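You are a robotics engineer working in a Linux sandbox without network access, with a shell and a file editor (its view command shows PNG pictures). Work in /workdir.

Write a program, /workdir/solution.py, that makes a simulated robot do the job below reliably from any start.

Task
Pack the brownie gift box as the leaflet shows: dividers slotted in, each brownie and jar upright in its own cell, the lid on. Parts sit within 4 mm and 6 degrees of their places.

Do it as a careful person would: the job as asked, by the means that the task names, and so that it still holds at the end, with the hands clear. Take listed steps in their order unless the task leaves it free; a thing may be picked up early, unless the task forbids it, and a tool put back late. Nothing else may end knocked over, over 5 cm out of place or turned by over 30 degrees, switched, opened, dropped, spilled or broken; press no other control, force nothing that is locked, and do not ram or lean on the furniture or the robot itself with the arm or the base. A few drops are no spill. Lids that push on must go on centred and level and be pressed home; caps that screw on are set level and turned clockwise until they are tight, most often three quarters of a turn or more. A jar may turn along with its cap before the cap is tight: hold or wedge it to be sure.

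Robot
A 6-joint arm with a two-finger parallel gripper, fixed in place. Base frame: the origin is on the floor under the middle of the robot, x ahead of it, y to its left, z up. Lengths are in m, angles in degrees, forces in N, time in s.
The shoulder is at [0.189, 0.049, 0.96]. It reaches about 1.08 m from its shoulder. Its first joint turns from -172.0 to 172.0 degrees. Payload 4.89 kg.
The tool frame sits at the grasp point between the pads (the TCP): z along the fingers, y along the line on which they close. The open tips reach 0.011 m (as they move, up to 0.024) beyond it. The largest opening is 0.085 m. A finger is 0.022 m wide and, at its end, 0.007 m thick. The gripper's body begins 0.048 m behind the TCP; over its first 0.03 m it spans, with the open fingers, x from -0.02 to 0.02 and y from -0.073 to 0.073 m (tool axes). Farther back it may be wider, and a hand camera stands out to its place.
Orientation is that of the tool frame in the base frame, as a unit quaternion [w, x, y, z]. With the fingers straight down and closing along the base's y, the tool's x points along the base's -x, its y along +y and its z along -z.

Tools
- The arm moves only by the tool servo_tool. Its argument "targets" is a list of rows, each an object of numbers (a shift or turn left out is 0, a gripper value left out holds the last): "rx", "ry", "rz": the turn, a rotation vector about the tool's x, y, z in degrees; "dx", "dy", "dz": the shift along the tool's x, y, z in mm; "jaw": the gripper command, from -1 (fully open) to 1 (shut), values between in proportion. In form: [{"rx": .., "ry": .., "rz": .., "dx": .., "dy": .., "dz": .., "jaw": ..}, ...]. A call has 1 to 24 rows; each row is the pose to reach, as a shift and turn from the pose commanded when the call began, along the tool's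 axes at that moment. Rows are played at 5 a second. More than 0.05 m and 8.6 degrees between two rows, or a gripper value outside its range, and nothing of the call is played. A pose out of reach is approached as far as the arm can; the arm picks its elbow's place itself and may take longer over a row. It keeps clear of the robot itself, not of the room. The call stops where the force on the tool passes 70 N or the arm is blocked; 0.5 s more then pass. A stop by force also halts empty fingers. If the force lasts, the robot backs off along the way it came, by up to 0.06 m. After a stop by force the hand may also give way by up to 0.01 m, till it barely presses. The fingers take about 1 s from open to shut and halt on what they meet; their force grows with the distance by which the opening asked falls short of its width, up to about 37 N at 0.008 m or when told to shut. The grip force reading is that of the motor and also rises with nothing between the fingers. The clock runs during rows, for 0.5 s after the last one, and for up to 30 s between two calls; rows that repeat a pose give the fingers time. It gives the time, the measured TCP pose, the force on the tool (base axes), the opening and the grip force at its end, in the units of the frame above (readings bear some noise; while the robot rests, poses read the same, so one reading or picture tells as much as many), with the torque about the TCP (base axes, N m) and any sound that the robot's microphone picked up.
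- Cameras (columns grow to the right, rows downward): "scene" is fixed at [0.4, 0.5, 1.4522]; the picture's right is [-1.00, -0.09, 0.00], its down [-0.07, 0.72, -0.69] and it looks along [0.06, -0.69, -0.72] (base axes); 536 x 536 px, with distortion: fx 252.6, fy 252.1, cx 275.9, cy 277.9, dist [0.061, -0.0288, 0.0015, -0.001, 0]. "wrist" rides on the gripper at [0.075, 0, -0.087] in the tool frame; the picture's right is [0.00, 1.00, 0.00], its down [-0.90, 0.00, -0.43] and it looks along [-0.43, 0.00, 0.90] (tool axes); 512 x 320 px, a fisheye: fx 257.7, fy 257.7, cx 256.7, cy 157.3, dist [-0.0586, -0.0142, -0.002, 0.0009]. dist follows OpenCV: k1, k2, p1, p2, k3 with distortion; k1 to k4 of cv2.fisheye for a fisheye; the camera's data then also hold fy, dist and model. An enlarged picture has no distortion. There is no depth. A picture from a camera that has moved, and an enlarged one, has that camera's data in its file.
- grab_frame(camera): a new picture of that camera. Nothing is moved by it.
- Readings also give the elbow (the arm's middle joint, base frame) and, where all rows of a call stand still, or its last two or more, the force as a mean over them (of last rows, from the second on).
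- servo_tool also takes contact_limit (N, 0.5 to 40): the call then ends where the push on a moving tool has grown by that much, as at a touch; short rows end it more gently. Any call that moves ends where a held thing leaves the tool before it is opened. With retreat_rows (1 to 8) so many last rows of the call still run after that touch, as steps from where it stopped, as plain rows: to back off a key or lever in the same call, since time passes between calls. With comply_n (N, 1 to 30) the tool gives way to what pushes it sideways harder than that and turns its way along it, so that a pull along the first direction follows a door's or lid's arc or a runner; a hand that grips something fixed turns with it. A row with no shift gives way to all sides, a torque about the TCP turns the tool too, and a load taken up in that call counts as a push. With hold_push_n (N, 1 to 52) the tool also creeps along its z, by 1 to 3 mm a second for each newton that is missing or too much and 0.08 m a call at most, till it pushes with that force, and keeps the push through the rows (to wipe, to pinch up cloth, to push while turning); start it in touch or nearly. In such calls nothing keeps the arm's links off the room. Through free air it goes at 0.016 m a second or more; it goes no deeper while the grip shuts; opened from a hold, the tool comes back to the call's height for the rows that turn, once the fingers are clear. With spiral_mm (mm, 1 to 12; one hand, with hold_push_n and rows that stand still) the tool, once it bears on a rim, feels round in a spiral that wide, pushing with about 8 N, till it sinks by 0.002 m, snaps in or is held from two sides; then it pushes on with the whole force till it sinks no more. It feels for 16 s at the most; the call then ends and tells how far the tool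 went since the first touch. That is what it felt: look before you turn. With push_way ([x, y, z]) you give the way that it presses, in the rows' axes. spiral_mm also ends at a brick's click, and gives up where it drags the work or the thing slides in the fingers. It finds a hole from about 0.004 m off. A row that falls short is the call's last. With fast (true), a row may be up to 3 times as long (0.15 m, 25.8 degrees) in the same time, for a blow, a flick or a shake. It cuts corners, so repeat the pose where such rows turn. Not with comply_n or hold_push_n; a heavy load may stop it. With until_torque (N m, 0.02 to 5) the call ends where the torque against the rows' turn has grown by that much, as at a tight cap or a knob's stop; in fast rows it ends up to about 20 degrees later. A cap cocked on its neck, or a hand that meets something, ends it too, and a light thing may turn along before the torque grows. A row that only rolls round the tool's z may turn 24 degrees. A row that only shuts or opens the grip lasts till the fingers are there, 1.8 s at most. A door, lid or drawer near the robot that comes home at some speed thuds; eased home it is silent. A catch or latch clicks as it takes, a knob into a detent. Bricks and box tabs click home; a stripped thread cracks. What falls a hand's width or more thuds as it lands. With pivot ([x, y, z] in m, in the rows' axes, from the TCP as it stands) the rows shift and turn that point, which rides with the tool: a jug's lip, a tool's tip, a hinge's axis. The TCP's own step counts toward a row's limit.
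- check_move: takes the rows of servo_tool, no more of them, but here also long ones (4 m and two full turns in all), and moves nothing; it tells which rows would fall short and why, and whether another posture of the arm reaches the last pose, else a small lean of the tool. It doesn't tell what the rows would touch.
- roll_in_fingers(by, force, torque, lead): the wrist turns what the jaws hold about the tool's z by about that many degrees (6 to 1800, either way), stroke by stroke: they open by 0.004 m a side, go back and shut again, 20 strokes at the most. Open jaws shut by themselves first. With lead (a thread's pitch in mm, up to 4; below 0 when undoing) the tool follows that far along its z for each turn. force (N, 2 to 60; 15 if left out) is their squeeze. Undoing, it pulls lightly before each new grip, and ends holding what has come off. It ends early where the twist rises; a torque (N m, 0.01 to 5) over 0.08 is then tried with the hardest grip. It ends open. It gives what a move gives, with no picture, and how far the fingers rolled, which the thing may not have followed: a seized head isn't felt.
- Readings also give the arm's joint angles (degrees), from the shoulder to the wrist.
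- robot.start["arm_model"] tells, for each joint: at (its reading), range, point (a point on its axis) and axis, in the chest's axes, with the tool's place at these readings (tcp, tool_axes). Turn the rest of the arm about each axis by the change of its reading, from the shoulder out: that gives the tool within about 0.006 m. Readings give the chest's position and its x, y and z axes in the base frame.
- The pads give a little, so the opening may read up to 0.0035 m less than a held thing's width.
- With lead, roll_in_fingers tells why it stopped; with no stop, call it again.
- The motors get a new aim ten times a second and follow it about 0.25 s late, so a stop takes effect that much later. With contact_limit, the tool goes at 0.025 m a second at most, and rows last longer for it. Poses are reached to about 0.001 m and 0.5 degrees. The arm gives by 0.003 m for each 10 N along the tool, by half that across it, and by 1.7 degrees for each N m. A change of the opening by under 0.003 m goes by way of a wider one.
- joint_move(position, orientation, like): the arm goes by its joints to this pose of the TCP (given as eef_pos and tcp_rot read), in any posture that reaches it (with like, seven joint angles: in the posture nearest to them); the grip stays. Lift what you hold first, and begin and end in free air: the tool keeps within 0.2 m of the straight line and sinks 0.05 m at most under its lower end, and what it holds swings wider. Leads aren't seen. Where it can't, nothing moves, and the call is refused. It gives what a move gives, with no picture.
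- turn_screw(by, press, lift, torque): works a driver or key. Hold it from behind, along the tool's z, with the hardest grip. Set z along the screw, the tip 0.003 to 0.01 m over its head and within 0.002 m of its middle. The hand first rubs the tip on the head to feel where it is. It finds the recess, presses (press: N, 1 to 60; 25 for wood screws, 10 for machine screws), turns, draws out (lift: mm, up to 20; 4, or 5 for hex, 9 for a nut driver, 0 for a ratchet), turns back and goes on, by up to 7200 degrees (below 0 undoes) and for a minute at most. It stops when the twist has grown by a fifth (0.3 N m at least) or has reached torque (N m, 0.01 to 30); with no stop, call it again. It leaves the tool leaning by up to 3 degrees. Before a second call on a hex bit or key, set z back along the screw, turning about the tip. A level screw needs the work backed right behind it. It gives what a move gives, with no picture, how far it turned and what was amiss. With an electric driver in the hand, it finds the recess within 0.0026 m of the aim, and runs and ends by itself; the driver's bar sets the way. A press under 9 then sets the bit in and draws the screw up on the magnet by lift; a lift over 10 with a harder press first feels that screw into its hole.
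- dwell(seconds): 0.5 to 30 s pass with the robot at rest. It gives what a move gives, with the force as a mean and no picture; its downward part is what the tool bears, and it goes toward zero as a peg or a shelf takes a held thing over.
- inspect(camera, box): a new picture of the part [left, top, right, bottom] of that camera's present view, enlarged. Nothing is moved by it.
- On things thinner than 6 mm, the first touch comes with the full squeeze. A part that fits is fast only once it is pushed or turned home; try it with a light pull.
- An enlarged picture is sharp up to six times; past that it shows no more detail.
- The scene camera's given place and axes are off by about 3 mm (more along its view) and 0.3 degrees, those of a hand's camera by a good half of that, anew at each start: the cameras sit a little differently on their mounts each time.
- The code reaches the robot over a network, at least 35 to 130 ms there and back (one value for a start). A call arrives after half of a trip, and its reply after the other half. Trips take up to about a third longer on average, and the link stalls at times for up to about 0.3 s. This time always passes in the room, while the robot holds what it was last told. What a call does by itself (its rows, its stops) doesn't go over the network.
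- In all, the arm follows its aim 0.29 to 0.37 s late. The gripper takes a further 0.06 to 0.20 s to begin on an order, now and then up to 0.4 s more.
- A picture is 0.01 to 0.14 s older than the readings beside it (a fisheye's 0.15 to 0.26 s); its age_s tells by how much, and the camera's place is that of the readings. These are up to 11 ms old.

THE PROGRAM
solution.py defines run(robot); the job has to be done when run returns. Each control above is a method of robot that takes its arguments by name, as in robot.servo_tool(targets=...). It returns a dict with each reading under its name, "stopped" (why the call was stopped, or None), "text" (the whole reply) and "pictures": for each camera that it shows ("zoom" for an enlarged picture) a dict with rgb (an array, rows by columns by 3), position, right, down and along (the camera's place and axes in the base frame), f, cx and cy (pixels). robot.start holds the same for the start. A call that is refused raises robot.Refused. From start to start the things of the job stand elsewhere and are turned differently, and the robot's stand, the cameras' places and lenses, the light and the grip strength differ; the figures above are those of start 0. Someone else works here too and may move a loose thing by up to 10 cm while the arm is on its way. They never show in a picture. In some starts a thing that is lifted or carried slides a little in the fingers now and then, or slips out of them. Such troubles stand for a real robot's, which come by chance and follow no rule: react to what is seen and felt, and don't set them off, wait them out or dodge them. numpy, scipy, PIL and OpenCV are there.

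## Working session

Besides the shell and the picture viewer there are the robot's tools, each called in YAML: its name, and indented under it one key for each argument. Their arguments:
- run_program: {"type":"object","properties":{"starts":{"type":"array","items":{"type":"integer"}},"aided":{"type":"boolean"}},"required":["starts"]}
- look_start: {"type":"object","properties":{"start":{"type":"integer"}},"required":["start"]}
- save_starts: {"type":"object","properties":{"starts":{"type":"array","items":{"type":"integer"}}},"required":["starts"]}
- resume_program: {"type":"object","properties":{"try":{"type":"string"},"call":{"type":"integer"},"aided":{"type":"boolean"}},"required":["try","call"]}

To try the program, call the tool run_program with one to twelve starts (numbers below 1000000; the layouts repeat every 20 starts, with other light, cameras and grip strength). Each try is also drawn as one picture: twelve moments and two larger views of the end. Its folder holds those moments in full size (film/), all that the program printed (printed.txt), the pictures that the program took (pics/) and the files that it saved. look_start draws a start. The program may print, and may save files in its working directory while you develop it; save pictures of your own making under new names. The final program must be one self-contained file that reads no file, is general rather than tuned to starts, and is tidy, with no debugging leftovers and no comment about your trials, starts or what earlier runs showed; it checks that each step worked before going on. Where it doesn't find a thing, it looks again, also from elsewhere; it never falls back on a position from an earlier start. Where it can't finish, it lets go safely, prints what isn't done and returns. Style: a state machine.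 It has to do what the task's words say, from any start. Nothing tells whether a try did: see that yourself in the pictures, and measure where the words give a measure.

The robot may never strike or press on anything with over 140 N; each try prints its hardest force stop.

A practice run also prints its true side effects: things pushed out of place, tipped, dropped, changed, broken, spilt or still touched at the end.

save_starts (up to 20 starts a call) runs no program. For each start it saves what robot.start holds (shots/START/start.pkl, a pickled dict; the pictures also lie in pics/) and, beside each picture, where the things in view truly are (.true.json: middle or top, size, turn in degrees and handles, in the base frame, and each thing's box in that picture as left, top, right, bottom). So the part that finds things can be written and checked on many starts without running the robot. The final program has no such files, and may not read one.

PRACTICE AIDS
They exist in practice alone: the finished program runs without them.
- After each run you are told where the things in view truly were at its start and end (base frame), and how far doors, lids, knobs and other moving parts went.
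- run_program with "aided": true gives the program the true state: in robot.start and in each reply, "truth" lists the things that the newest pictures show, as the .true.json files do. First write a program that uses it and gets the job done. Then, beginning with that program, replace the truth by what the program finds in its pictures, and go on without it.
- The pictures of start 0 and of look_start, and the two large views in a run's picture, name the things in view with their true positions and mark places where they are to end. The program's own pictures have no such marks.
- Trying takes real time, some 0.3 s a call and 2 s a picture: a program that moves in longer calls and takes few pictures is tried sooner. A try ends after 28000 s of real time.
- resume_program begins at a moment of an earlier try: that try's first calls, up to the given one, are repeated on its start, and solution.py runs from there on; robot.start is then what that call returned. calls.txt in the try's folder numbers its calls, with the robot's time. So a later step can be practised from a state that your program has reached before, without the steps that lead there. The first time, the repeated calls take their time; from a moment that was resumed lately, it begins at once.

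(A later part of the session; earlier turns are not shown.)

```bash
cd /workdir && cat src/10_geom.py src/05_dbg.py src/20_arm.py src/30_view.py
```

```text
import collections
import copy
import functools
import itertools

import cv2
import numpy as np
from scipy.ndimage import median_filter
from scipy.spatial.transform import Rotation

MM = 0.001
UP = np.array([0.0, 0, 1])
SIDES = [(side * np.eye(3)[axis], np.eye(3)[1 - axis]) for axis in (0, 1) for side in (1, -1)]


# ---------------------------------------------------------------- geometry
# A pose is a 4 x 4 matrix. Lengths are in metres and angles in degrees.

def pose(rot=np.eye(3), at=(0, 0, 0)):
    out = np.eye(4)
    out[:3, :3], out[:3, 3] = rot, at
    return out


def shift(x=0.0, y=0.0, z=0.0):
    return pose(at=(x, y, z))


def turn(x=0.0, y=0.0, z=0.0):
    return pose(Rotation.from_rotvec([x, y, z], degrees=True).as_matrix())


def inv(frame):
    return pose(frame[:3, :3].T, -frame[:3, :3].T @ frame[:3, 3])


def apply(frame, points):
    return np.asarray(points, float) @ frame[:3, :3].T + frame[:3, 3]


def about(point, motion):
    """The motion with its turn taken about this point."""
    return shift(*point) @ motion @ shift(*-np.asarray(point))


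def rotvec(frame):
    return Rotation.from_matrix(frame[:3, :3]).as_rotvec(degrees=True)


def unit(vectors):
    return vectors / (np.linalg.norm(vectors, axis=-1, keepdims=True) + 1e-12)


def wrap(angle, period=360.0):
    return (angle + period / 2) % period - period / 2


def heading(frame):
    return np.degrees(np.arctan2(frame[1, 0], frame[0, 0]))


def lean(frame):
    """Angle between a frame's z axis and the vertical."""
    return np.degrees(np.arccos(np.clip(frame[2, 2], -1, 1)))


def apart(a, b):
    return np.linalg.norm(a[:3, 3] - b[:3, 3])


def travel(a, b):
    """About how far the hand moves between two poses."""
    cosine = np.clip(((a[:3, :3] * b[:3, :3]).sum() - 1) / 2, -1, 1)
    return apart(a, b) + 0.1 * np.arccos(cosine)


def corners(half):
    return np.array(list(itertools.product((-1, 1), repeat=3))) * half


def swing_twist(frame):
    """Splits a frame's rotation into turn(z=twist) @ turn(*swing), with a swing about a level axis."""
    swing = unit(np.cross(frame[2, :3], UP)) * lean(frame)
    return swing, heading(frame @ turn(*-swing))


class Block:
    """An oriented box, used for obstacles and for things that hide others."""

    def __init__(self, frame, half):
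        self.frame, self.half = frame, np.asarray(half, float)

    @classmethod
    def between(cls, low, high, frame=np.eye(4)):
        low, high = np.asarray(low, float), np.asarray(high, float)
        return cls(frame @ shift(*(low + high) / 2), np.abs(high - low) / 2)

    def moved(self, frame):
        return Block(frame @ self.frame, self.half)

    def distance(self, points):
        over = np.abs(apply(inv(self.frame), points)) - self.half
        return np.linalg.norm(np.maximum(over, 0), axis=-1) + np.minimum(over.max(-1), 0)

    def hides(self, eye, points, margin=0.0):
        back = inv(self.frame)
        origin = apply(back, eye)
        way = apply(back, points) - origin
        way = np.where(np.abs(way) < 1e-9, 1e-9, way)
        a, b = (-self.half - margin - origin) / way, (self.half + margin - origin) / way
        near, far = np.minimum(a, b).max(-1), np.maximum(a, b).min(-1)
        return (near < far) & (near < 1) & (far > 0)

    def skin(self, step):
        """Points spread over the surface."""
        axes = [np.linspace(-h, h, max(2, int(np.ceil(2 * h / step)) + 1)) for h in self.half]
        grid = np.stack(np.meshgrid(*axes), -1).reshape(-1, 3)
        return apply(self.frame, grid[(np.abs(grid) > self.half - 1e-9).any(1)])

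class DBG:
    import pickle as _p
    n=0; ncall=0; tag=''; quiet=False
    @staticmethod
    def call(arm,batch,options):
        r=arm.reply; e=inv(batch[-1])@arm.tool
        sol=arm.kinematics.solve(arm.tool)
        dj=np.abs(sol[0]-r['joint angles']).max() if sol else -1
        DBG.log(f"    t{r['time']} n{len(batch)} {np.round(arm.tool[:3,3]*1000,1)} err{np.round((arm.tool[:3,3]-batch[-1][:3,3])*1000,1)} F{r.get('mean force',r['contact_force'])} T{r['ft_torque']} w{r['grip_width']*1000:.1f} g{r['finger_force']}",options or '',f'DJ{dj:.1f} {r["joint angles"]} {np.round(sol[0],1) if sol else 0}' if dj>2 or dj<0 else '',r['stopped'] or '',{k:v for k,v in r.items() if k not in DBG.known} or '')
    known=('mean force','stopped','text','time','eef_pos','tcp_rot','contact_force','ft_torque','grip_width','finger_force','joint angles','elbow',"joints allow a turn about the tool's z of",'chest position','chest axes','truth','pictures')
    @staticmethod
    def view(arm,view,picture):
        DBG.n+=1
        d={k:v for k,v in picture.items() if k!='rgb'}
        with open('views.pkl','ab') as f: DBG._p.dump(dict(n=DBG.n,pic=d,correction=arm.correction,opening=arm.opening,tag=DBG.tag,time=arm.reply['time'],key=int(view.rgb.astype(int).sum()),truth=arm.reply.get('truth')),f)
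        view.n=DBG.n
        DBG.log(f"    view {DBG.n} {DBG.tag}")
    class Count:
        def __init__(s,r): s.r=r; s.start=r.start; s.Refused=r.Refused
        def __getattr__(s,n):
            f=getattr(s.r,n)
            def g(**k):
                out=f(**k)
                if n!='check_move' or DBG.count_checks: DBG.ncall+=1
                return out
            return g
    count_checks=True
    @staticmethod
    def snap(p,name):
        import copy
        d={k:v for k,v in p.__dict__.items() if k not in('robot','arm','room','views','fallback')}
        strip=lambda q:(type(q).__name__,q.kind,q.pose) if isinstance(q,Part) else [strip(x) for x in q] if isinstance(q,list) else q
        def flat(q):
            if isinstance(q,Part): return ('PART',type(q).__name__,q.kind,q.pose)
            if isinstance(q,Block): return ('BLOCK',q.frame,q.half)
            if isinstance(q,Hold): return ('HOLD',*q)
            if isinstance(q,list): return [flat(x) for x in q]
            if isinstance(q,dict): return {k:flat(x) for k,x in q.items()}
            return q
        a=p.arm
        with open('states.pkl','ab') as f: DBG._p.dump(flat(dict(call=DBG.ncall,state=name,p=d,room=dict(parts=p.room.parts,fixtures=p.room.fixtures,hub=p.room.hub),arm=dict(correction=a.correction,offsets=a.offsets,aim=a.aim,jaw=a.jaw,landings=a.landings))),f)
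    @staticmethod
    def restore(robot,run,call,state=None):
        import glob,re,types
        def back(q):
            if isinstance(q,tuple) and q and isinstance(q[0],str):
                if q[0]=='PART': return globals()[q[1]](q[2],q[3])
                if q[0]=='BLOCK': return Block(q[1],q[2])
                if q[0]=='HOLD': return Hold(*q[1:])
            if isinstance(q,list): return [back(x) for x in q]
            if isinstance(q,dict): return {k:back(x) for k,x in q.items()}
            return q
        with open(f'/workdir/runs/{run}/states.pkl','rb') as f:
            while True:
                s=DBG._p.load(f)
                if s['call']==call and state in(None,s['state']): break
        s=back(s); n=int(re.search(r'start(\d+)',run).group(1))
        st=DBG._p.load(open(f'/workdir/runs/{run}/start.pkl','rb'))
        p=Packer(types.SimpleNamespace(start=st,Refused=KeyError)); DBG.ncall=call
        if robot: p.robot=p.arm.robot=DBG.Count(robot); p.arm.reply=robot.start
        p.__dict__.update(s['p']); p.room.__dict__.update(s['room']); p.arm.__dict__.update(s['arm']); p.fallback=p.recover
        DBG.save('start',st); DBG.save('box',(p.box,p.arm.correction))
        return p,getattr(p,s['state'])
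    @staticmethod
    def save(name,obj):
        with open(name+'.pkl','wb') as f: DBG._p.dump(obj,f)
    @staticmethod
    def log(*a):
        with open('log.txt','a') as f: print(*a,file=f)
    @staticmethod
    def P(T): return f'{np.round(T[:3,3]*1000,1)} {np.round(rotvec(T),1)}'
    @staticmethod
    def seat(*a): DBG.log('SEAT',*a)
    @staticmethod
    def say(*a,**k): DBG.log(*a); print(*a,**k)
np.set_printoptions(suppress=True)

# ---------------------------------------------------------------- hand and arm

FULL_OPENING = 85 * MM
FINGERS_DOWN = turn(y=180)
CAMERA_MOUNT = pose(Rotation.from_euler("ZXZ", [-90, 25.5, 180], degrees=True).as_matrix(),
                    (0.075, 0, -0.087))


def tip_reach(opening):
    """How far the finger tips stand beyond the TCP; they swing on a parallel linkage."""
    link = 57.5 * MM
    return np.sqrt(link ** 2 - (opening / 2 - 5.7 * MM) ** 2) - 33 * MM


def hand_blocks(opening):
    """The gripper at this opening as boxes in the tool frame; the two pads come first."""
    w, tip = opening / 2 / MM, tip_reach(opening) / MM
    finger = [((-11, w, tip - 38), (11, w + 7.5, tip)),
              ((-8, w + 7, tip - 38), (8, w + 14, tip - 17)),
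              ((-14, w + 1, tip - 58), (14, w + 22, tip - 34)),
              ((-14, w + 12, -62), (14, w + 33, tip - 43)),
              ((-20, 6, -92), (20, w + 16, tip - 40)),
              ((-14, 24, -96), (14, 69, -58))]
    parts = [(np.multiply(low, (1, side, 1)), np.multiply(high, (1, side, 1)))
             for low, high in finger for side in (1, -1)]
    parts.append(((-32, -43, -142), (32, 43, -64)))
    return [Block.between(np.multiply(low, MM), np.multiply(high, MM)) for low, high in parts]


@functools.cache
def hand_skin(opening):
    """Points on everything that rides on the flange, in the tool frame."""
    extras = [Block.between((-0.017, -0.017, -0.036), (0.017, 0.017, 0), CAMERA_MOUNT),
              Block.between((0.03, -0.008, -0.135), (0.085, 0.008, -0.105)),
              Block.between((-0.062, -0.024, -0.155), (-0.03, 0.024, -0.078))]
    blocks = hand_blocks(opening)
    return np.vstack([b.skin(0.008) for b in blocks[:2]] + [b.skin(0.018) for b in blocks[2:] + extras])


class Kinematics:
    """Closed-form model of the arm in its elbow-up, wrist-down posture."""

    def __init__(self, start):
        model = start["arm_model"]
        point, axis = np.array(model["point"]), np.array(model["axis"])
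        self.foot = np.array(start["chest position"]) + point[0]
        across = axis[1]

        def span(a, b):
            return np.linalg.norm(np.cross(point[b] - point[a], across))

        self.upper, self.fore = span(1, 3), span(3, 4)
        self.sideways = (point[5] - point[0]) @ across
        self.outward = abs((point[6] - point[5]) @ axis[5])
        self.to_tcp = (np.array(model["tcp"]) - point[5]) @ axis[6]
        self.range = np.array(model["range"])

    def solve(self, tool):
        """Returns the joint angles and the arm as spheres, or None out of reach."""
        along = tool[:3, 2]
        wrist = tool[:3, 3] - along * self.to_tcp - self.foot
        radius = np.hypot(*wrist[:2])
        if radius < self.sideways + 0.03:
            return None
        pan = np.arctan2(wrist[1], wrist[0]) - np.arcsin(self.sideways / radius)
        out = np.array([np.cos(pan), np.sin(pan), 0])
        across = np.cross(UP, out)
        neck = unit(np.cross(along, across))
        knuckle = wrist - neck * self.outward
        r, h = knuckle @ out, knuckle[2]
        reach = np.hypot(r, h)
        bend = (reach ** 2 - self.upper ** 2 - self.fore ** 2) / (2 * self.upper * self.fore)
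        if abs(bend) > 1:
            return None
        bend = np.arccos(bend)
        lift = np.arctan2(r, h) - np.arctan2(self.fore * np.sin(bend),
                                             self.upper + self.fore * np.cos(bend))
        elbow = self.upper * (out * np.sin(lift) + UP * np.cos(lift))
        pitch = lift + bend - np.arctan2(-neck[2], neck @ out)
        swing = np.arccos(along @ across)
        roll = np.arctan2(-tool[:3, 1] @ -neck, -tool[:3, 0] @ neck)
        angles = np.degrees([pan, lift, 0, bend, pitch, swing, roll])
        inner = knuckle - across * self.sideways
        links = [(across * 0.138, elbow + across * 0.138, 0.062),
                 (elbow + across * 0.15, elbow, 0.068),
                 (elbow, inner, 0.048),
                 (inner - across * 0.016, knuckle, 0.05),
                 (knuckle - neck * 0.018, wrist, 0.05),
                 (wrist - along * 0.018, wrist + along * 0.09, 0.048)]
        steps = np.linspace(0, 1, 7)[:, None]
        centres = np.vstack([a + steps * (b - a) for a, b, _ in links]) + self.foot
        return angles, centres, np.repeat([radius for _, _, radius in links], len(steps))

    def slack(self, angles):
        """Degrees left to the nearest joint limit."""
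        room = np.minimum(angles - self.range[:, 0], self.range[:, 1] - angles)
        return room[self.range[:, 1] > self.range[:, 0]].min()


# ---------------------------------------------------------------- pictures

def logs(colours):
    return np.log(np.maximum(colours, 0) + 8)


def lookup(image, pixels, blend=cv2.INTER_NEAREST):
    grid = np.clip(pixels, -9, 9999).astype(np.float32).reshape(-1, pixels.shape[-2], 2)
    found = cv2.remap(image, grid, None, blend, borderMode=cv2.BORDER_REPLICATE)
    return found.reshape(*pixels.shape[:-1], *image.shape[2:])


class View:
    """One picture with its camera model."""

    def __init__(self, picture, correction=np.eye(4), opening=None):
        self.rgb = np.asarray(picture["rgb"])
        self.colour = self.rgb.astype(np.float32)
        axes = np.array([picture["right"], picture["down"], picture["along"]], float).T
        self.given = pose(Rotation.from_matrix(axes).as_matrix(), picture["position"])
        self.camera = self.given @ correction
        self.tool = self.given @ inv(CAMERA_MOUNT)
        self.focal = np.array([picture["f"], picture.get("fy", picture["f"])], float)
        self.centre = np.array([picture["cx"], picture["cy"]], float)
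        self.lens, self.dist = picture.get("model"), picture.get("dist")
        self.size = np.array(self.rgb.shape[1::-1])
        self.hand = [] if opening is None else [b.moved(self.tool) for b in hand_blocks(opening)]

    @property
    def eye(self):
        return self.camera[:3, 3]

    def corrected(self, correction):
        other = copy.copy(self)
        other.camera = self.given @ correction
        return other

    def project(self, points):
        return self.project_local(apply(inv(self.camera), points))

    def project_local(self, local):
        flat = local[..., :2] / np.maximum(local[..., 2:], 1e-4)
        r2 = (flat ** 2).sum(-1, keepdims=True)
        if self.lens == "fisheye":
            r = np.sqrt(r2) + 1e-9
            angle = np.arctan(r)
            bent = angle * np.polyval([*self.dist[::-1], 1], angle ** 2)
            flat = np.where(angle < 1.08, flat / r * bent, 9.0)
        elif self.lens:
            k1, k2, p1, p2, k3 = self.dist
            x, y = flat[..., :1], flat[..., 1:]
            skew = np.concatenate([2 * p1 * x * y + p2 * (r2 + 2 * x * x),
                                   2 * p2 * x * y + p1 * (r2 + 2 * y * y)], -1)
            flat = np.where(r2 < 2.5, flat * np.polyval([k3, k2, k1, 1], r2) + skew, 9.0)
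        return flat * self.focal + self.centre

    def inside(self, pixels, border=2):
        return ((pixels > border) & (pixels < self.size - 1 - border)).all(-1)

    def sees(self, points, blocks=(), margin=1 * MM):
        seen = self.inside(self.project(points))
        for block in self.hand:
            seen &= ~block.hides(self.eye, points, margin)
        for block in blocks:
            seen &= ~block.hides(self.eye, points)
        return seen

    def sample(self, pixels):
        """Colours at these pixels."""
        return lookup(self.colour, pixels, cv2.INTER_CUBIC)

    def free_mask(self):
        """The pixels that the hand does not cover."""
        mask = np.ones(self.rgb.shape[:2], np.uint8)
        for block in self.hand:
            local = apply(inv(self.camera), Block(block.frame, block.half + MM).skin(0.01))
            local = local[local[:, 2] > 0.5 * np.linalg.norm(local, axis=1)]
            if len(local) > 2:
                hull = cv2.convexHull(self.project_local(local).astype(np.int32))
                cv2.fillConvexPoly(mask, hull, 0)
        return mask

    def flatten(self, chart, blocks=()):
        """Log colours on a chart's plane, and where they are valid."""
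        pixels = self.project(chart.points)
        valid = (lookup(self.free_mask(), pixels) > 0) & self.inside(pixels)
        for block in blocks:
            valid[valid] = ~block.hides(self.eye, chart.points[valid])
        return logs(self.sample(pixels)), valid


class Chart:
    """A grid on the z = 0 plane of a frame; rows run along x and columns along y."""

    def __init__(self, frame, x_span, y_span, step):
        self.frame, self.step, self.origin = frame, step, np.array([x_span[0], y_span[0]])
        x, y = np.meshgrid(np.arange(*x_span, step), np.arange(*y_span, step), indexing="ij")
        self.local = np.stack([x, y, 0 * x], -1)
        self.points = apply(frame, self.local)

    def seen_in(self, view):
        """The part of this chart that a view shows, or None."""
        sparse = self.local[::8, ::8]
        shown = sparse[view.inside(view.project(apply(self.frame, sparse)))]
        if len(shown) < 9:
            return None
        low = np.maximum(shown.min(0) - 8 * self.step, self.local[0, 0])
        high = np.minimum(shown.max(0) + 8 * self.step, self.local[-1, -1])
        return Chart(self.frame, (low[0], high[0]), (low[1], high[1]), self.step)

    def place(self, row, column, yaw=0.0):
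        return self.frame @ shift(*(self.origin + self.step * np.array([row, column]))) @ turn(z=yaw)


def line_kernel(lines, yaw, step):
    """A filter that averages along weighted segments (a, b, weight), turned by yaw."""
    radius = int(max(np.hypot(*end) for a, b, _ in lines for end in (a, b)) / step) + 2
    kernel = np.zeros((2 * radius + 1, 2 * radius + 1), np.float32)
    for a, b, weight in lines:
        spots = np.linspace(a, b, 200) @ turn(z=yaw)[:2, :2].T / step + radius
        base = np.floor(spots).astype(int)
        for offset in itertools.product((0, 1), repeat=2):
            share = np.prod(1 - np.abs(spots - base - offset), axis=1)
            np.add.at(kernel, tuple((base + offset).T), share * weight / len(spots))
    return kernel


def ridge_map(image, valid, yaw, width, cap):
    """How much brighter each pixel is than both its neighbours, `width` pixels off along yaw."""
    dx, dy = width * np.cos(np.radians(yaw)), width * np.sin(np.radians(yaw))
    total = np.zeros_like(image)
    masked = np.where(valid, image, np.nan).astype(np.float32)
    for sign in (1, -1):
        move = np.float32([[1, 0, sign * dy], [0, 1, sign * dx]])
        other = cv2.warpAffine(masked, move, image.shape[::-1], borderValue=np.nan)
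        total += np.nan_to_num(np.clip((masked - other) / cap, -1, 1))
    return total / 2


def rectangle_scores(image, valid, chart, half, width, cap, yaws):
    """Match of a bright rectangular band (centre line at `half`) for each yaw and place."""
    a, b = half
    scores = []
    for yaw in yaws:
        total = 0
        for normal, lines in ((0, [((s * a, -b), (s * a, b), 0.25) for s in (1, -1)]),
                              (90, [((-a, s * b), (a, s * b), 0.25) for s in (1, -1)])):
            ridge = ridge_map(image, valid, yaw + normal, width / chart.step, cap)
            total = total + cv2.filter2D(ridge, -1, line_kernel(lines, yaw, chart.step),
                                         borderType=cv2.BORDER_CONSTANT)
        scores.append(total)
    return np.array(scores)


def peaks(scores, chart, yaws, spacing, count):
    """The best places in a stack of score maps, as (score, pose)."""
    best, found = scores.max(0), []
    for _ in range(count):
        row, column = np.unravel_index(best.argmax(), best.shape)
        found.append((float(best[row, column]),
                      chart.place(row, column, yaws[scores[:, row, column].argmax()])))
        cv2.circle(best, (int(column), int(row)), int(spacing / chart.step), -9.0, -1)
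    return found
```

```bash
cd /workdir && cat src/40_fit.py src/50_motion.py src/55_room.py
```

```text
# ---------------------------------------------------------------- fitting edges

class Outline:
    """Sample points on the edges of a model, in the model's frame."""

    def __init__(self):
        self.points, self.along, self.out, self.faces, self.backs = (np.zeros((0, 3)) for _ in range(5))
        self.sign, self.radius, self.tag = np.zeros(0), np.zeros(0), np.zeros(0, "U12")

    def line(self, a, b, count, out, sign=0, tag="", face=(0, 0, 0), back=(0, 0, 0), radius=0.0):
        """Adds an edge. With sign 1 the picture darkens toward `out`, with -1 it brightens.
        It counts only while `face` is turned to the camera and `back` away from it.
        A rounded edge is seen `radius` outside of the line from a to b."""
        a, b = np.asarray(a, float), np.asarray(b, float)
        self.points = np.vstack([self.points, a + (np.arange(count)[:, None] + 0.5) / count * (b - a)])
        for name, value in dict(along=unit(b - a), out=out, faces=face, backs=back).items():
            setattr(self, name, np.vstack([getattr(self, name), np.tile(value, (count, 1))]))
        for name, value in dict(sign=sign, radius=radius, tag=tag).items():
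            setattr(self, name, np.append(getattr(self, name), [value] * count))
        return self

    def rectangle(self, half, z, count, sign=0, tag=""):
        for out, along in SIDES:
            middle, end = out * (*half, 0) + (0, 0, z), along * (np.array([*half, 0]) - 1.5 * MM)
            self.line(middle - end, middle + end, count, out, sign, tag)
        return self

    def silhouette(self, a, b, count, normals, radius, tag):
        """Adds the edge between two faces, for the views in which it bounds the solid."""
        for face, back in (normals, normals[::-1]):
            self.line(a, b, count, face + back, tag == "seam" and back[2] < 0, tag, face, back, radius)

    def slab(self, half, top, foot, radius, tags):
        """Adds a box with rounded edges; `tags` name its upper, upright and lower edges."""
        core = np.array([*half, 0]) - radius * np.array([1, 1, 0])
        high, low = (top - radius) * UP, (foot + radius) * UP
        for out, along in SIDES:
            middle, end = out * core, along * (core - MM)
            for tag, level, normal in ((tags[0], high, UP), (tags[2], low, -UP)):
                if tag:
                    self.silhouette(middle + level - end, middle + level + end, 8, (out, normal), radius, tag)
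            if tags[1]:
                side = np.cross(UP, out)
                corner = (out + side) * core
                self.silhouette(corner + high, corner + low, 4, (out, side), radius, tags[1])
        return self

    def ring(self, reach, z, tag, normal=None, radius=0.0, sign=0):
        """Adds a circle about z: a border drawn on a round side, or its edge with an end face."""
        for angle in range(0, 360, 15):
            out, along = turn(z=angle)[:3, :2].T
            if normal is None:
                spot = out * reach + UP * z
                self.line(spot - along * MM, spot + along * MM, 1, UP, sign, tag, out)
            else:
                spot = out * (reach - radius) + UP * z - normal * radius
                self.silhouette(spot - along * MM, spot + along * MM, 1, (out, normal), radius, tag)
        return self

    def turned_to(self, eye):
        """Which points count from this place of the camera."""
        ray = unit(eye - self.points)
        return (((self.faces * ray).sum(-1) > 0.08) | ~self.faces.any(1)) & ((self.backs * ray).sum(-1) <= 0.08)

    def trace(self, view, frames):
        """For one pose or a stack of them: the points' pixels, the outward normals there, pixels
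        to the metre, and which points count."""
        local = inv(view.camera) @ frames
        rot, at = np.swapaxes(local[..., :3, :3], -1, -2), local[..., None, :3, 3]
        points = self.points @ rot + at
        pixels = view.project_local(points)
        normal = unit(view.project_local(points + MM * self.along @ rot) - pixels)[..., ::-1] * [1, -1]
        outward = ((view.project_local(points + MM * self.out @ rot) - pixels) * normal).sum(-1, keepdims=True)
        eye = -at @ local[..., :3, :3]
        return pixels, np.where(outward < 0, -normal, normal), view.focal[0] / points[..., 2], self.turned_to(eye)

    def scan(self, view, frames, width):
        """A quick score for each of many poses: how well the outline lies on edges, give or take `width`."""
        pixels, normal, scale, counted = self.trace(view, np.array(frames))
        soft = cv2.GaussianBlur(view.colour, (0, 0), 0.5 * width * np.median(scale))
        inner, outer = (lookup(soft, pixels + ((self.radius + step) * scale)[..., None] * normal)
                        for step in (-width, width))
        contrast = np.sqrt(np.square(inner - outer).mean(-1)) / ((inner + outer).mean(-1) / 2 + 20)
        counted &= view.inside(pixels) & (lookup(view.free_mask(), pixels) > 0)
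        return (counted * (np.tanh(contrast / 0.2) * (self.sign * (inner - outer).mean(-1) >= 0) - 0.5)).sum(1)


class Matches:
    """Where the edges of an outline at a given pose are found in one view."""

    def __init__(self, view, outline, frame, reach, blocks):
        pixels, normal, scale, counted = outline.trace(view, frame)
        surface = apply(frame, outline.points + outline.radius[:, None] * unit(outline.out))
        index = np.flatnonzero(counted)[view.sees(surface[counted], blocks)]
        self.view, self.outline, self.seen = view, outline, index
        pixels, normal, scale = pixels[index], normal[index], scale[index]
        contrast = offset = np.zeros(len(index))
        if len(index):
            contrast, offset = self.search(pixels + (outline.radius[index] * scale)[:, None] * normal, normal,
                                           np.maximum(reach * scale, 2.0), outline.sign[index])
        found = contrast > 0
        self.index, self.points, self.contrast = index[found], outline.points[index[found]], contrast[found]
        self.normal, self.scale = normal[found], scale[found]
        self.pixels = (pixels + offset[:, None] * normal)[found]

    def search(self, pixels, normal, reach, sign):
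        """The strongest near edge across each point: its contrast (0 for none) and its offset."""
        step = max(0.5, reach.mean() / 10)
        steps = step * np.arange(-np.ceil(reach.max() / step) - 3, np.ceil(reach.max() / step) + 4)
        lines, tangent = pixels[:, None] + steps[:, None] * normal[:, None], normal[:, ::-1] * [1, -1]
        profile = sum(self.view.sample(lines + k * tangent[:, None]) for k in (-1.5, 0, 1.5)) / 3
        before, after = profile[:, :-4] + profile[:, 1:-3], profile[:, 3:-1] + profile[:, 4:]
        steps = steps[2:-2]
        strength = np.sqrt(((before - after) ** 2).mean(-1)) * (sign[:, None] * (before - after).mean(-1) >= 0)
        contrast = strength / ((before + after).mean(-1) / 2 + 40)
        crest = (strength[:, 1:-1] >= strength[:, :-2]) & (strength[:, 1:-1] > strength[:, 2:])
        nearness = np.abs(steps[1:-1]) / reach[:, None]
        merit = np.sqrt(contrast[:, 1:-1]) * crest * (nearness <= 1) * (1 - 0.5 * nearness ** 2)
        rows, best = np.arange(len(pixels)), merit.argmax(1) + 1
        left, mid, right = (strength[rows, best + k] for k in (-1, 0, 1))
        fine = 0.5 * (left - right) / np.minimum(left - 2 * mid + right, -1e-6)
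        return contrast[rows, best] * (merit.max(1) > 0) * (mid > 8), steps[best] + step * np.clip(fine, -1, 1)

    def misses(self, frame, correction=None):
        """Signed distances, in metres, from the model's edges to the found ones."""
        camera = self.view.camera if correction is None else self.view.given @ correction
        pixels = self.view.project_local(apply(inv(camera) @ frame, self.points))
        return ((self.pixels - pixels) * self.normal).sum(1) / self.scale


def nudge(change):
    return shift(*change[:3] * MM) @ turn(*change[3:6])


class Fit:
    """The pose at which an outline best matches some views.

    `spread` is how far the pose may be from `start`: x, y, z in mm and turns in degrees.
    `reaches` are the search widths of the successive rounds, in mm. With `calibrate`, the
    hand camera's place on its mount is solved for as well.
    """

    def __init__(self, views, outline, start, spread, reaches, blocks=(), calibrate=False):
        spread = np.array([*spread, *([2, 2, 2, 0.3, 0.3, 0.3] if calibrate else [])], float)
        state = np.zeros(len(spread))

        def misses(trial):
            correction = nudge(trial[6:] * spread[6:]) if calibrate else None
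            frame = start @ nudge(trial[:6] * spread[:6])
            return np.concatenate([m.misses(frame, correction) for m in self.matches]) / MM

        self.pose = start
        for reach in reaches:
            self.matches = [Matches(view, outline, self.pose, reach * MM, blocks) for view in views]
            for _ in range(4):
                miss = misses(state)
                slope = np.array([misses(state + 1e-3 * e) - miss for e in np.eye(len(state))]).T * 1e3
                width = 0.3 * reach
                weight = 1 / (1 + (miss / width) ** 2) ** 2 / width ** 2
                normal = slope.T * weight @ slope + np.eye(len(state))
                state -= np.linalg.solve(normal, slope.T * weight @ miss + state)
            self.pose = start @ nudge(state[:6] * spread[:6])
            if calibrate:
                self.correction = nudge(state[6:] * spread[6:])
                views = [view.corrected(self.correction) for view in views]

    def tally(self, *tags):
        """Of the visible edge points (with these tags): how many lie on a clear edge, and their number."""
        hits = seen = 0
        for match in self.matches:
            wanted = np.isin(match.outline.tag, tags) | (not tags)
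            near = np.abs(match.misses(self.pose)) < np.maximum(0.4 * MM, 0.9 / match.scale)
            hits += np.tanh(match.contrast[near & wanted[match.index]] / 0.1).sum()
            seen += wanted[match.seen].sum()
        return hits, seen

    def support(self, *tags):
        hits, seen = self.tally(*tags)
        return float(hits / max(seen, 4))

    def evidence(self):
        hits, seen = self.tally()
        return hits - 0.4 * seen


def best_fit(views, outline, starts, *settings, **options):
    return max((Fit(views, outline, start, *settings, **options) for start in starts), key=Fit.evidence)


# ---------------------------------------------------------------- motion

MOST_ROWS = 24


class Arm:
    """Moves the tool to poses in the base frame and takes the hand camera's pictures."""

    def __init__(self, robot):
        self.robot, self.reply = robot, robot.start
        self.kinematics = Kinematics(robot.start)
        self.correction = np.eye(4)
        self.lens = View(robot.start["pictures"]["wrist"], opening=robot.start["grip_width"])
        self.offsets = [self.lens.tool[:3, 3] - robot.start["eef_pos"]]
        self.aim, self.landings = self.tool, 1
        self.jaw = self.opening

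    @property
    def tool(self):
        """The measured pose, in the same terms as the hand camera's pose."""
        w, x, y, z = self.reply["tcp_rot"]
        return pose(Rotation.from_quat([x, y, z, w]).as_matrix(),
                    self.reply["eef_pos"] + np.mean(self.offsets, 0))

    @property
    def opening(self):
        return self.reply["grip_width"]

    @property
    def force(self):
        return np.array(self.reply["contact_force"])

    def line(self, start, goal, step=45 * MM):
        """Poses from start to goal that turn the way the wrist's roll joint allows."""
        (swing_a, yaw_a), (swing_b, yaw_b) = (swing_twist(t @ FINGERS_DOWN) for t in (start, goal))
        change = wrap(yaw_b - yaw_a)
        a, b = self.kinematics.solve(start), self.kinematics.solve(goal)
        if a is not None and b is not None:
            by_joints = (b[0][0] - b[0][6]) - (a[0][0] - a[0][6])
            change += 360 * np.round((by_joints - change) / 360)
        angle = np.hypot(change, np.linalg.norm(swing_b - swing_a))
        rows = max(apart(start, goal) / step, angle / 7.5)
        shares = np.linspace(0, 1, max(int(np.ceil(rows)), 1) + 1)[1:]
        if rows > 1:
            shares = np.concatenate([[0.3 * shares[0]], shares[:-1], [1 - 0.3 * shares[0], 1]])
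        return [shift(*start[:3, 3] + s * (goal[:3, 3] - start[:3, 3]))
                @ turn(z=yaw_a + s * change) @ turn(*swing_a + s * (swing_b - swing_a)) @ FINGERS_DOWN
                for s in shares]

    def path(self, goals, step=45 * MM):
        poses = [self.aim]
        for goal in goals:
            poses += self.line(poses[-1], goal, step)
        return poses[1:]

    def rows(self, poses):
        """The rows for these poses; their turns run on past half a turn."""
        rows, angles, jaw = [], np.zeros(3), np.clip(1 - 2 * self.jaw / FULL_OPENING, -1, 1)
        for step in inv(self.aim) @ np.array(poses):
            short = rotvec(step)
            angles = min(short, short - 360 * unit(short), key=lambda new: np.linalg.norm(new - angles))
            rows.append(dict(zip(("dx", "dy", "dz", "rx", "ry", "rz", "jaw"),
                                 map(float, [*step[:3, 3] / MM, *angles, jaw]))))
        return rows

    def reaches(self, *goals):
        """Asks the robot whether it gets through these poses without meeting itself or a limit."""
        poses = self.path(goals)
        stride = len(poses) // MOST_ROWS + 1
        answer = self.robot.check_move(targets=self.rows(poses[::-stride][::-1]))  # DBG
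        if "would fall short" in answer: DBG.log('      NOREACH', DBG.P(goals[-1]), answer["text"][:120])  # DBG
        return "would fall short" not in answer  # DBG
        return "would fall short" not in self.robot.check_move(targets=self.rows(poses[::-stride][::-1]))

    def follow(self, poses, opening=None, **options):
        """Plays the poses as rows; tells whether it got to the end without a stop."""
        if opening is not None:
            self.jaw = opening
        for first in range(0, len(poses), MOST_ROWS):
            batch = poses[first:first + MOST_ROWS]
            self.reply = self.robot.servo_tool(targets=self.rows(batch), **options)
            DBG.call(self, batch, options)  # DBG
            if self.reply["stopped"] or any(key.startswith("out of reach") for key in self.reply):
                self.aim, self.landings = self.tool, 1
                return False
            self.note_landing(batch[-1], at_rest=len(batch) > 1 and np.allclose(batch[-1], batch[-2]))
            if "hold_push_n" in options:
                self.aim, self.landings = self.tool, 1
        return True

    def note_landing(self, target, at_rest):
        """Each landing scatters a little; their mean tells where the arm really aims."""
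        way = apart(self.aim, target)
        self.aim = target.copy()
        if way > 0.1:
            self.landings = min(self.landings, 1)
        if at_rest and way > 0.5 * MM and np.linalg.norm(self.force) < 2.5:
            self.landings += 1
            self.aim[:3, 3] += (self.tool[:3, 3] - target[:3, 3]) / self.landings

    def move(self, *goals, step=45 * MM, rest=2, **options):
        poses = self.path(goals, step)
        return self.follow(poses + [poses[-1]] * rest, **options)

    def grip(self, opening):
        return self.follow([self.aim] * 3, opening=opening)

    def look(self, points=None):
        """A hand camera picture: the whole view, or enlarged to hold these points."""
        if points is None:
            picture = self.robot.grab_frame(camera="wrist")["pictures"]["wrist"]
        else:
            local = apply(inv(self.tool @ CAMERA_MOUNT @ self.correction), points)
            flat = np.clip(local[:, :2] / np.maximum(local[:, 2:], 0.01), [-1.1, -0.7], [1.1, 0.7])
            low, high = flat.min(0) - 0.02, flat.max(0) + 0.02
            middle, half = (low + high) / 2, np.clip((high - low).max() / 2, 0.11, 0.9)
            rim = middle + half * np.array([[-1, -1], [-1, 1], [1, -1], [1, 1]])
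            rim /= np.maximum(np.linalg.norm(rim, axis=1, keepdims=True) / 1.8, 1)
            pixels = self.lens.project_local(np.column_stack([rim, np.ones(4)]))
            box = [pixels[:2, 0].max(), pixels[::2, 1].max(), pixels[2:, 0].min(), pixels[1::2, 1].min()]
            box = np.clip(box, 0, np.tile(self.lens.size, 2))
            picture = self.robot.inspect(camera="wrist", box=box.tolist())["pictures"]["zoom"]
        view = View(picture, self.correction, self.opening)
        DBG.view(self, view, picture)  # DBG
        self.offsets.append(view.tool[:3, 3] - self.reply["eef_pos"])
        return view


HOVER = 70 * MM


def sighting(target, distance, yaw, slant, bearing):
    """The tool pose from which the camera sees `target` at `slant` from the vertical, along the
    heading `yaw`, and at `bearing` from the fingers' direction."""
    ray = np.array([-np.sin(np.radians(bearing)), 0, np.cos(np.radians(bearing))])
    return (shift(*target) @ turn(z=yaw) @ FINGERS_DOWN @ turn(y=bearing - slant)
            @ shift(*-(CAMERA_MOUNT[:3, 3] + distance * ray)))


class Room:
    """What the hand and the arm must keep clear of: fixtures, as blocks by name, and loose parts."""

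    AMPLE, ENOUGH = 30 * MM, 20 * MM

    def __init__(self, arm):
        self.arm, self.fixtures, self.parts = arm, {}, []
        self.hub = shift(*arm.tool[:3, 3])

    def blocks(self, skip=()):
        things = [*self.fixtures.items(), *((part, part.blocks) for part in self.parts)]
        return [block for thing, own in things if thing not in skip for block in own]

    def gaps(self, tool, skin, blocks, slack):
        """The gap to each block at this pose, up to AMPLE; -1 if a joint has less than `slack` left."""
        solved = self.arm.kinematics.solve(tool)
        if solved is None or self.arm.kinematics.slack(solved[0]) < slack:
            return np.full(len(blocks) + 1, -1.0)
        _, centres, radii = solved
        points = apply(tool, skin)
        middle = points.mean(0)
        spheres = np.vstack([middle, centres])
        radii = np.append(np.linalg.norm(points - middle, axis=1).max(), radii)
        gaps = [self.AMPLE]
        for block in blocks:
            rough = block.distance(spheres) - radii
            if rough[0] < self.AMPLE:
                rough[0] = block.distance(points).min()
            gaps.append(min(rough.min(), self.AMPLE))
        return np.array(gaps)

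    def clearance(self, tool, skin, skip=()):
        return self.gaps(tool, skin, self.blocks(skip), 12).min()

    def exits(self, tool):
        """Ways from a pose into the open: up, back toward the robot, or to the hub above the box."""
        x, y, z = (inv(self.hub) @ tool)[:3, 3]
        upright = turn(z=swing_twist(tool @ FINGERS_DOWN)[1]) @ FINGERS_DOWN
        ways = [[tool]]
        for height in (0, 0.1):
            up, back = (pose(tool[:3, :3], apply(self.hub, (depth, y, max(z, height)))) for depth in (x, min(x, 0)))
            hub = shift(*apply(self.hub, (0, 0, height))) @ upright
            level = pose(tool[:3, :3], apply(self.hub, (min(x, 0), y, z)))
            ways += [[tool, up], [tool, back], [tool, up, back], [tool, hub], [tool, up, hub], [tool, level]]
        return ways

    def route(self, start, goal, skin, skip=()):
        """The shortest route that keeps well clear, or else the clearest, as (gap, waypoints).
        A block that is near at either end may stay as near for a little of the way."""
        blocks, legs = self.blocks(skip), {}
        ends = [(tool, self.gaps(tool, skin, blocks, -9).clip(-0.03)) for tool in (start, goal)]

        def leg_gap(a, b, least):
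            gap = self.ENOUGH
            for tool in self.arm.line(a, b, 20 * MM):
                gaps = self.gaps(tool, skin, blocks, 3)
                excused = np.minimum(*(near - 2 * MM + 0.15 * travel(tool, end) for end, near in ends))
                gap = gaps[gaps < excused].min(initial=gap)
                if gap <= least:
                    break
            return gap

        routes = [out + home[::-1] for out in self.exits(start) for home in self.exits(goal)]
        best = (3 * MM, None)
        for route in sorted(routes, key=lambda route: sum(travel(a, b) + 0.01 for a, b in zip(route, route[1:]))):
            gap = self.ENOUGH
            for a, b in zip(route, route[1:]):
                key = a.tobytes() + b.tobytes()
                if gap > best[0] and key not in legs:
                    legs[key] = leg_gap(a, b, best[0])
                gap = min(gap, legs.get(key, gap))
            if gap > best[0] and self.arm.reaches(*route[1:]):
                best = (gap, route[1:])
            if best[0] >= self.ENOUGH:
                break
        return best

    def reachable(self, *tools):
        upright = turn(z=swing_twist(tools[0] @ FINGERS_DOWN)[1]) @ FINGERS_DOWN
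        return self.arm.reaches(shift(*self.hub[:3, 3]) @ upright, *tools)

    def roomiest(self, tools, skin, skip=()):
        """The first of these poses that has room to spare, or else the one with the most."""
        best_gap, best = 0, tools[0]
        for tool in tools:
            gap = self.clearance(tool, skin, skip)
            if gap > best_gap and self.reachable(tool):
                best_gap, best = gap, tool
            if best_gap >= self.ENOUGH:
                break
        return best

    def plan_grasp(self, part):
        """The most upright hold on a part that leaves room, as (cost, hold); None if there is none."""
        now = swing_twist(self.arm.aim @ FINGERS_DOWN)[1] - heading(part.pose)
        best_gap, best, reachable = 0, None, {}
        for cost, hold in sorted((hold.cost + abs(wrap(hold.yaw - now)) / 200, hold) for hold in part.holds()):
            tool, skin, way = part.pose @ hold.tool(), hand_skin(hold.opening), (hold.yaw, hold.tilt, hold.roll)
            gap = self.clearance(tool, skin, [part]) if reachable.get(way, lean(tool) > 122) else 0
            if gap > best_gap and all(block.distance(apply(tool, skin)).min() > MM for block in part.blocks):
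                gap = min(gap, self.clearance(shift(z=HOVER) @ tool, skin, [part]))
                if gap > best_gap:
                    reachable[way] = self.reachable(shift(z=HOVER) @ tool, tool)
                    best_gap, best = (gap + 0.2 * MM, (cost, hold)) if reachable[way] else (best_gap, best)
            if best and best_gap > 6 * MM - cost * 0.3 * MM:
                break
        DBG.log('      plan', part.kind, round(best_gap * 1000, 1), best and tuple(round(float(v), 3) for v in best[1]))  # DBG
        return best
```

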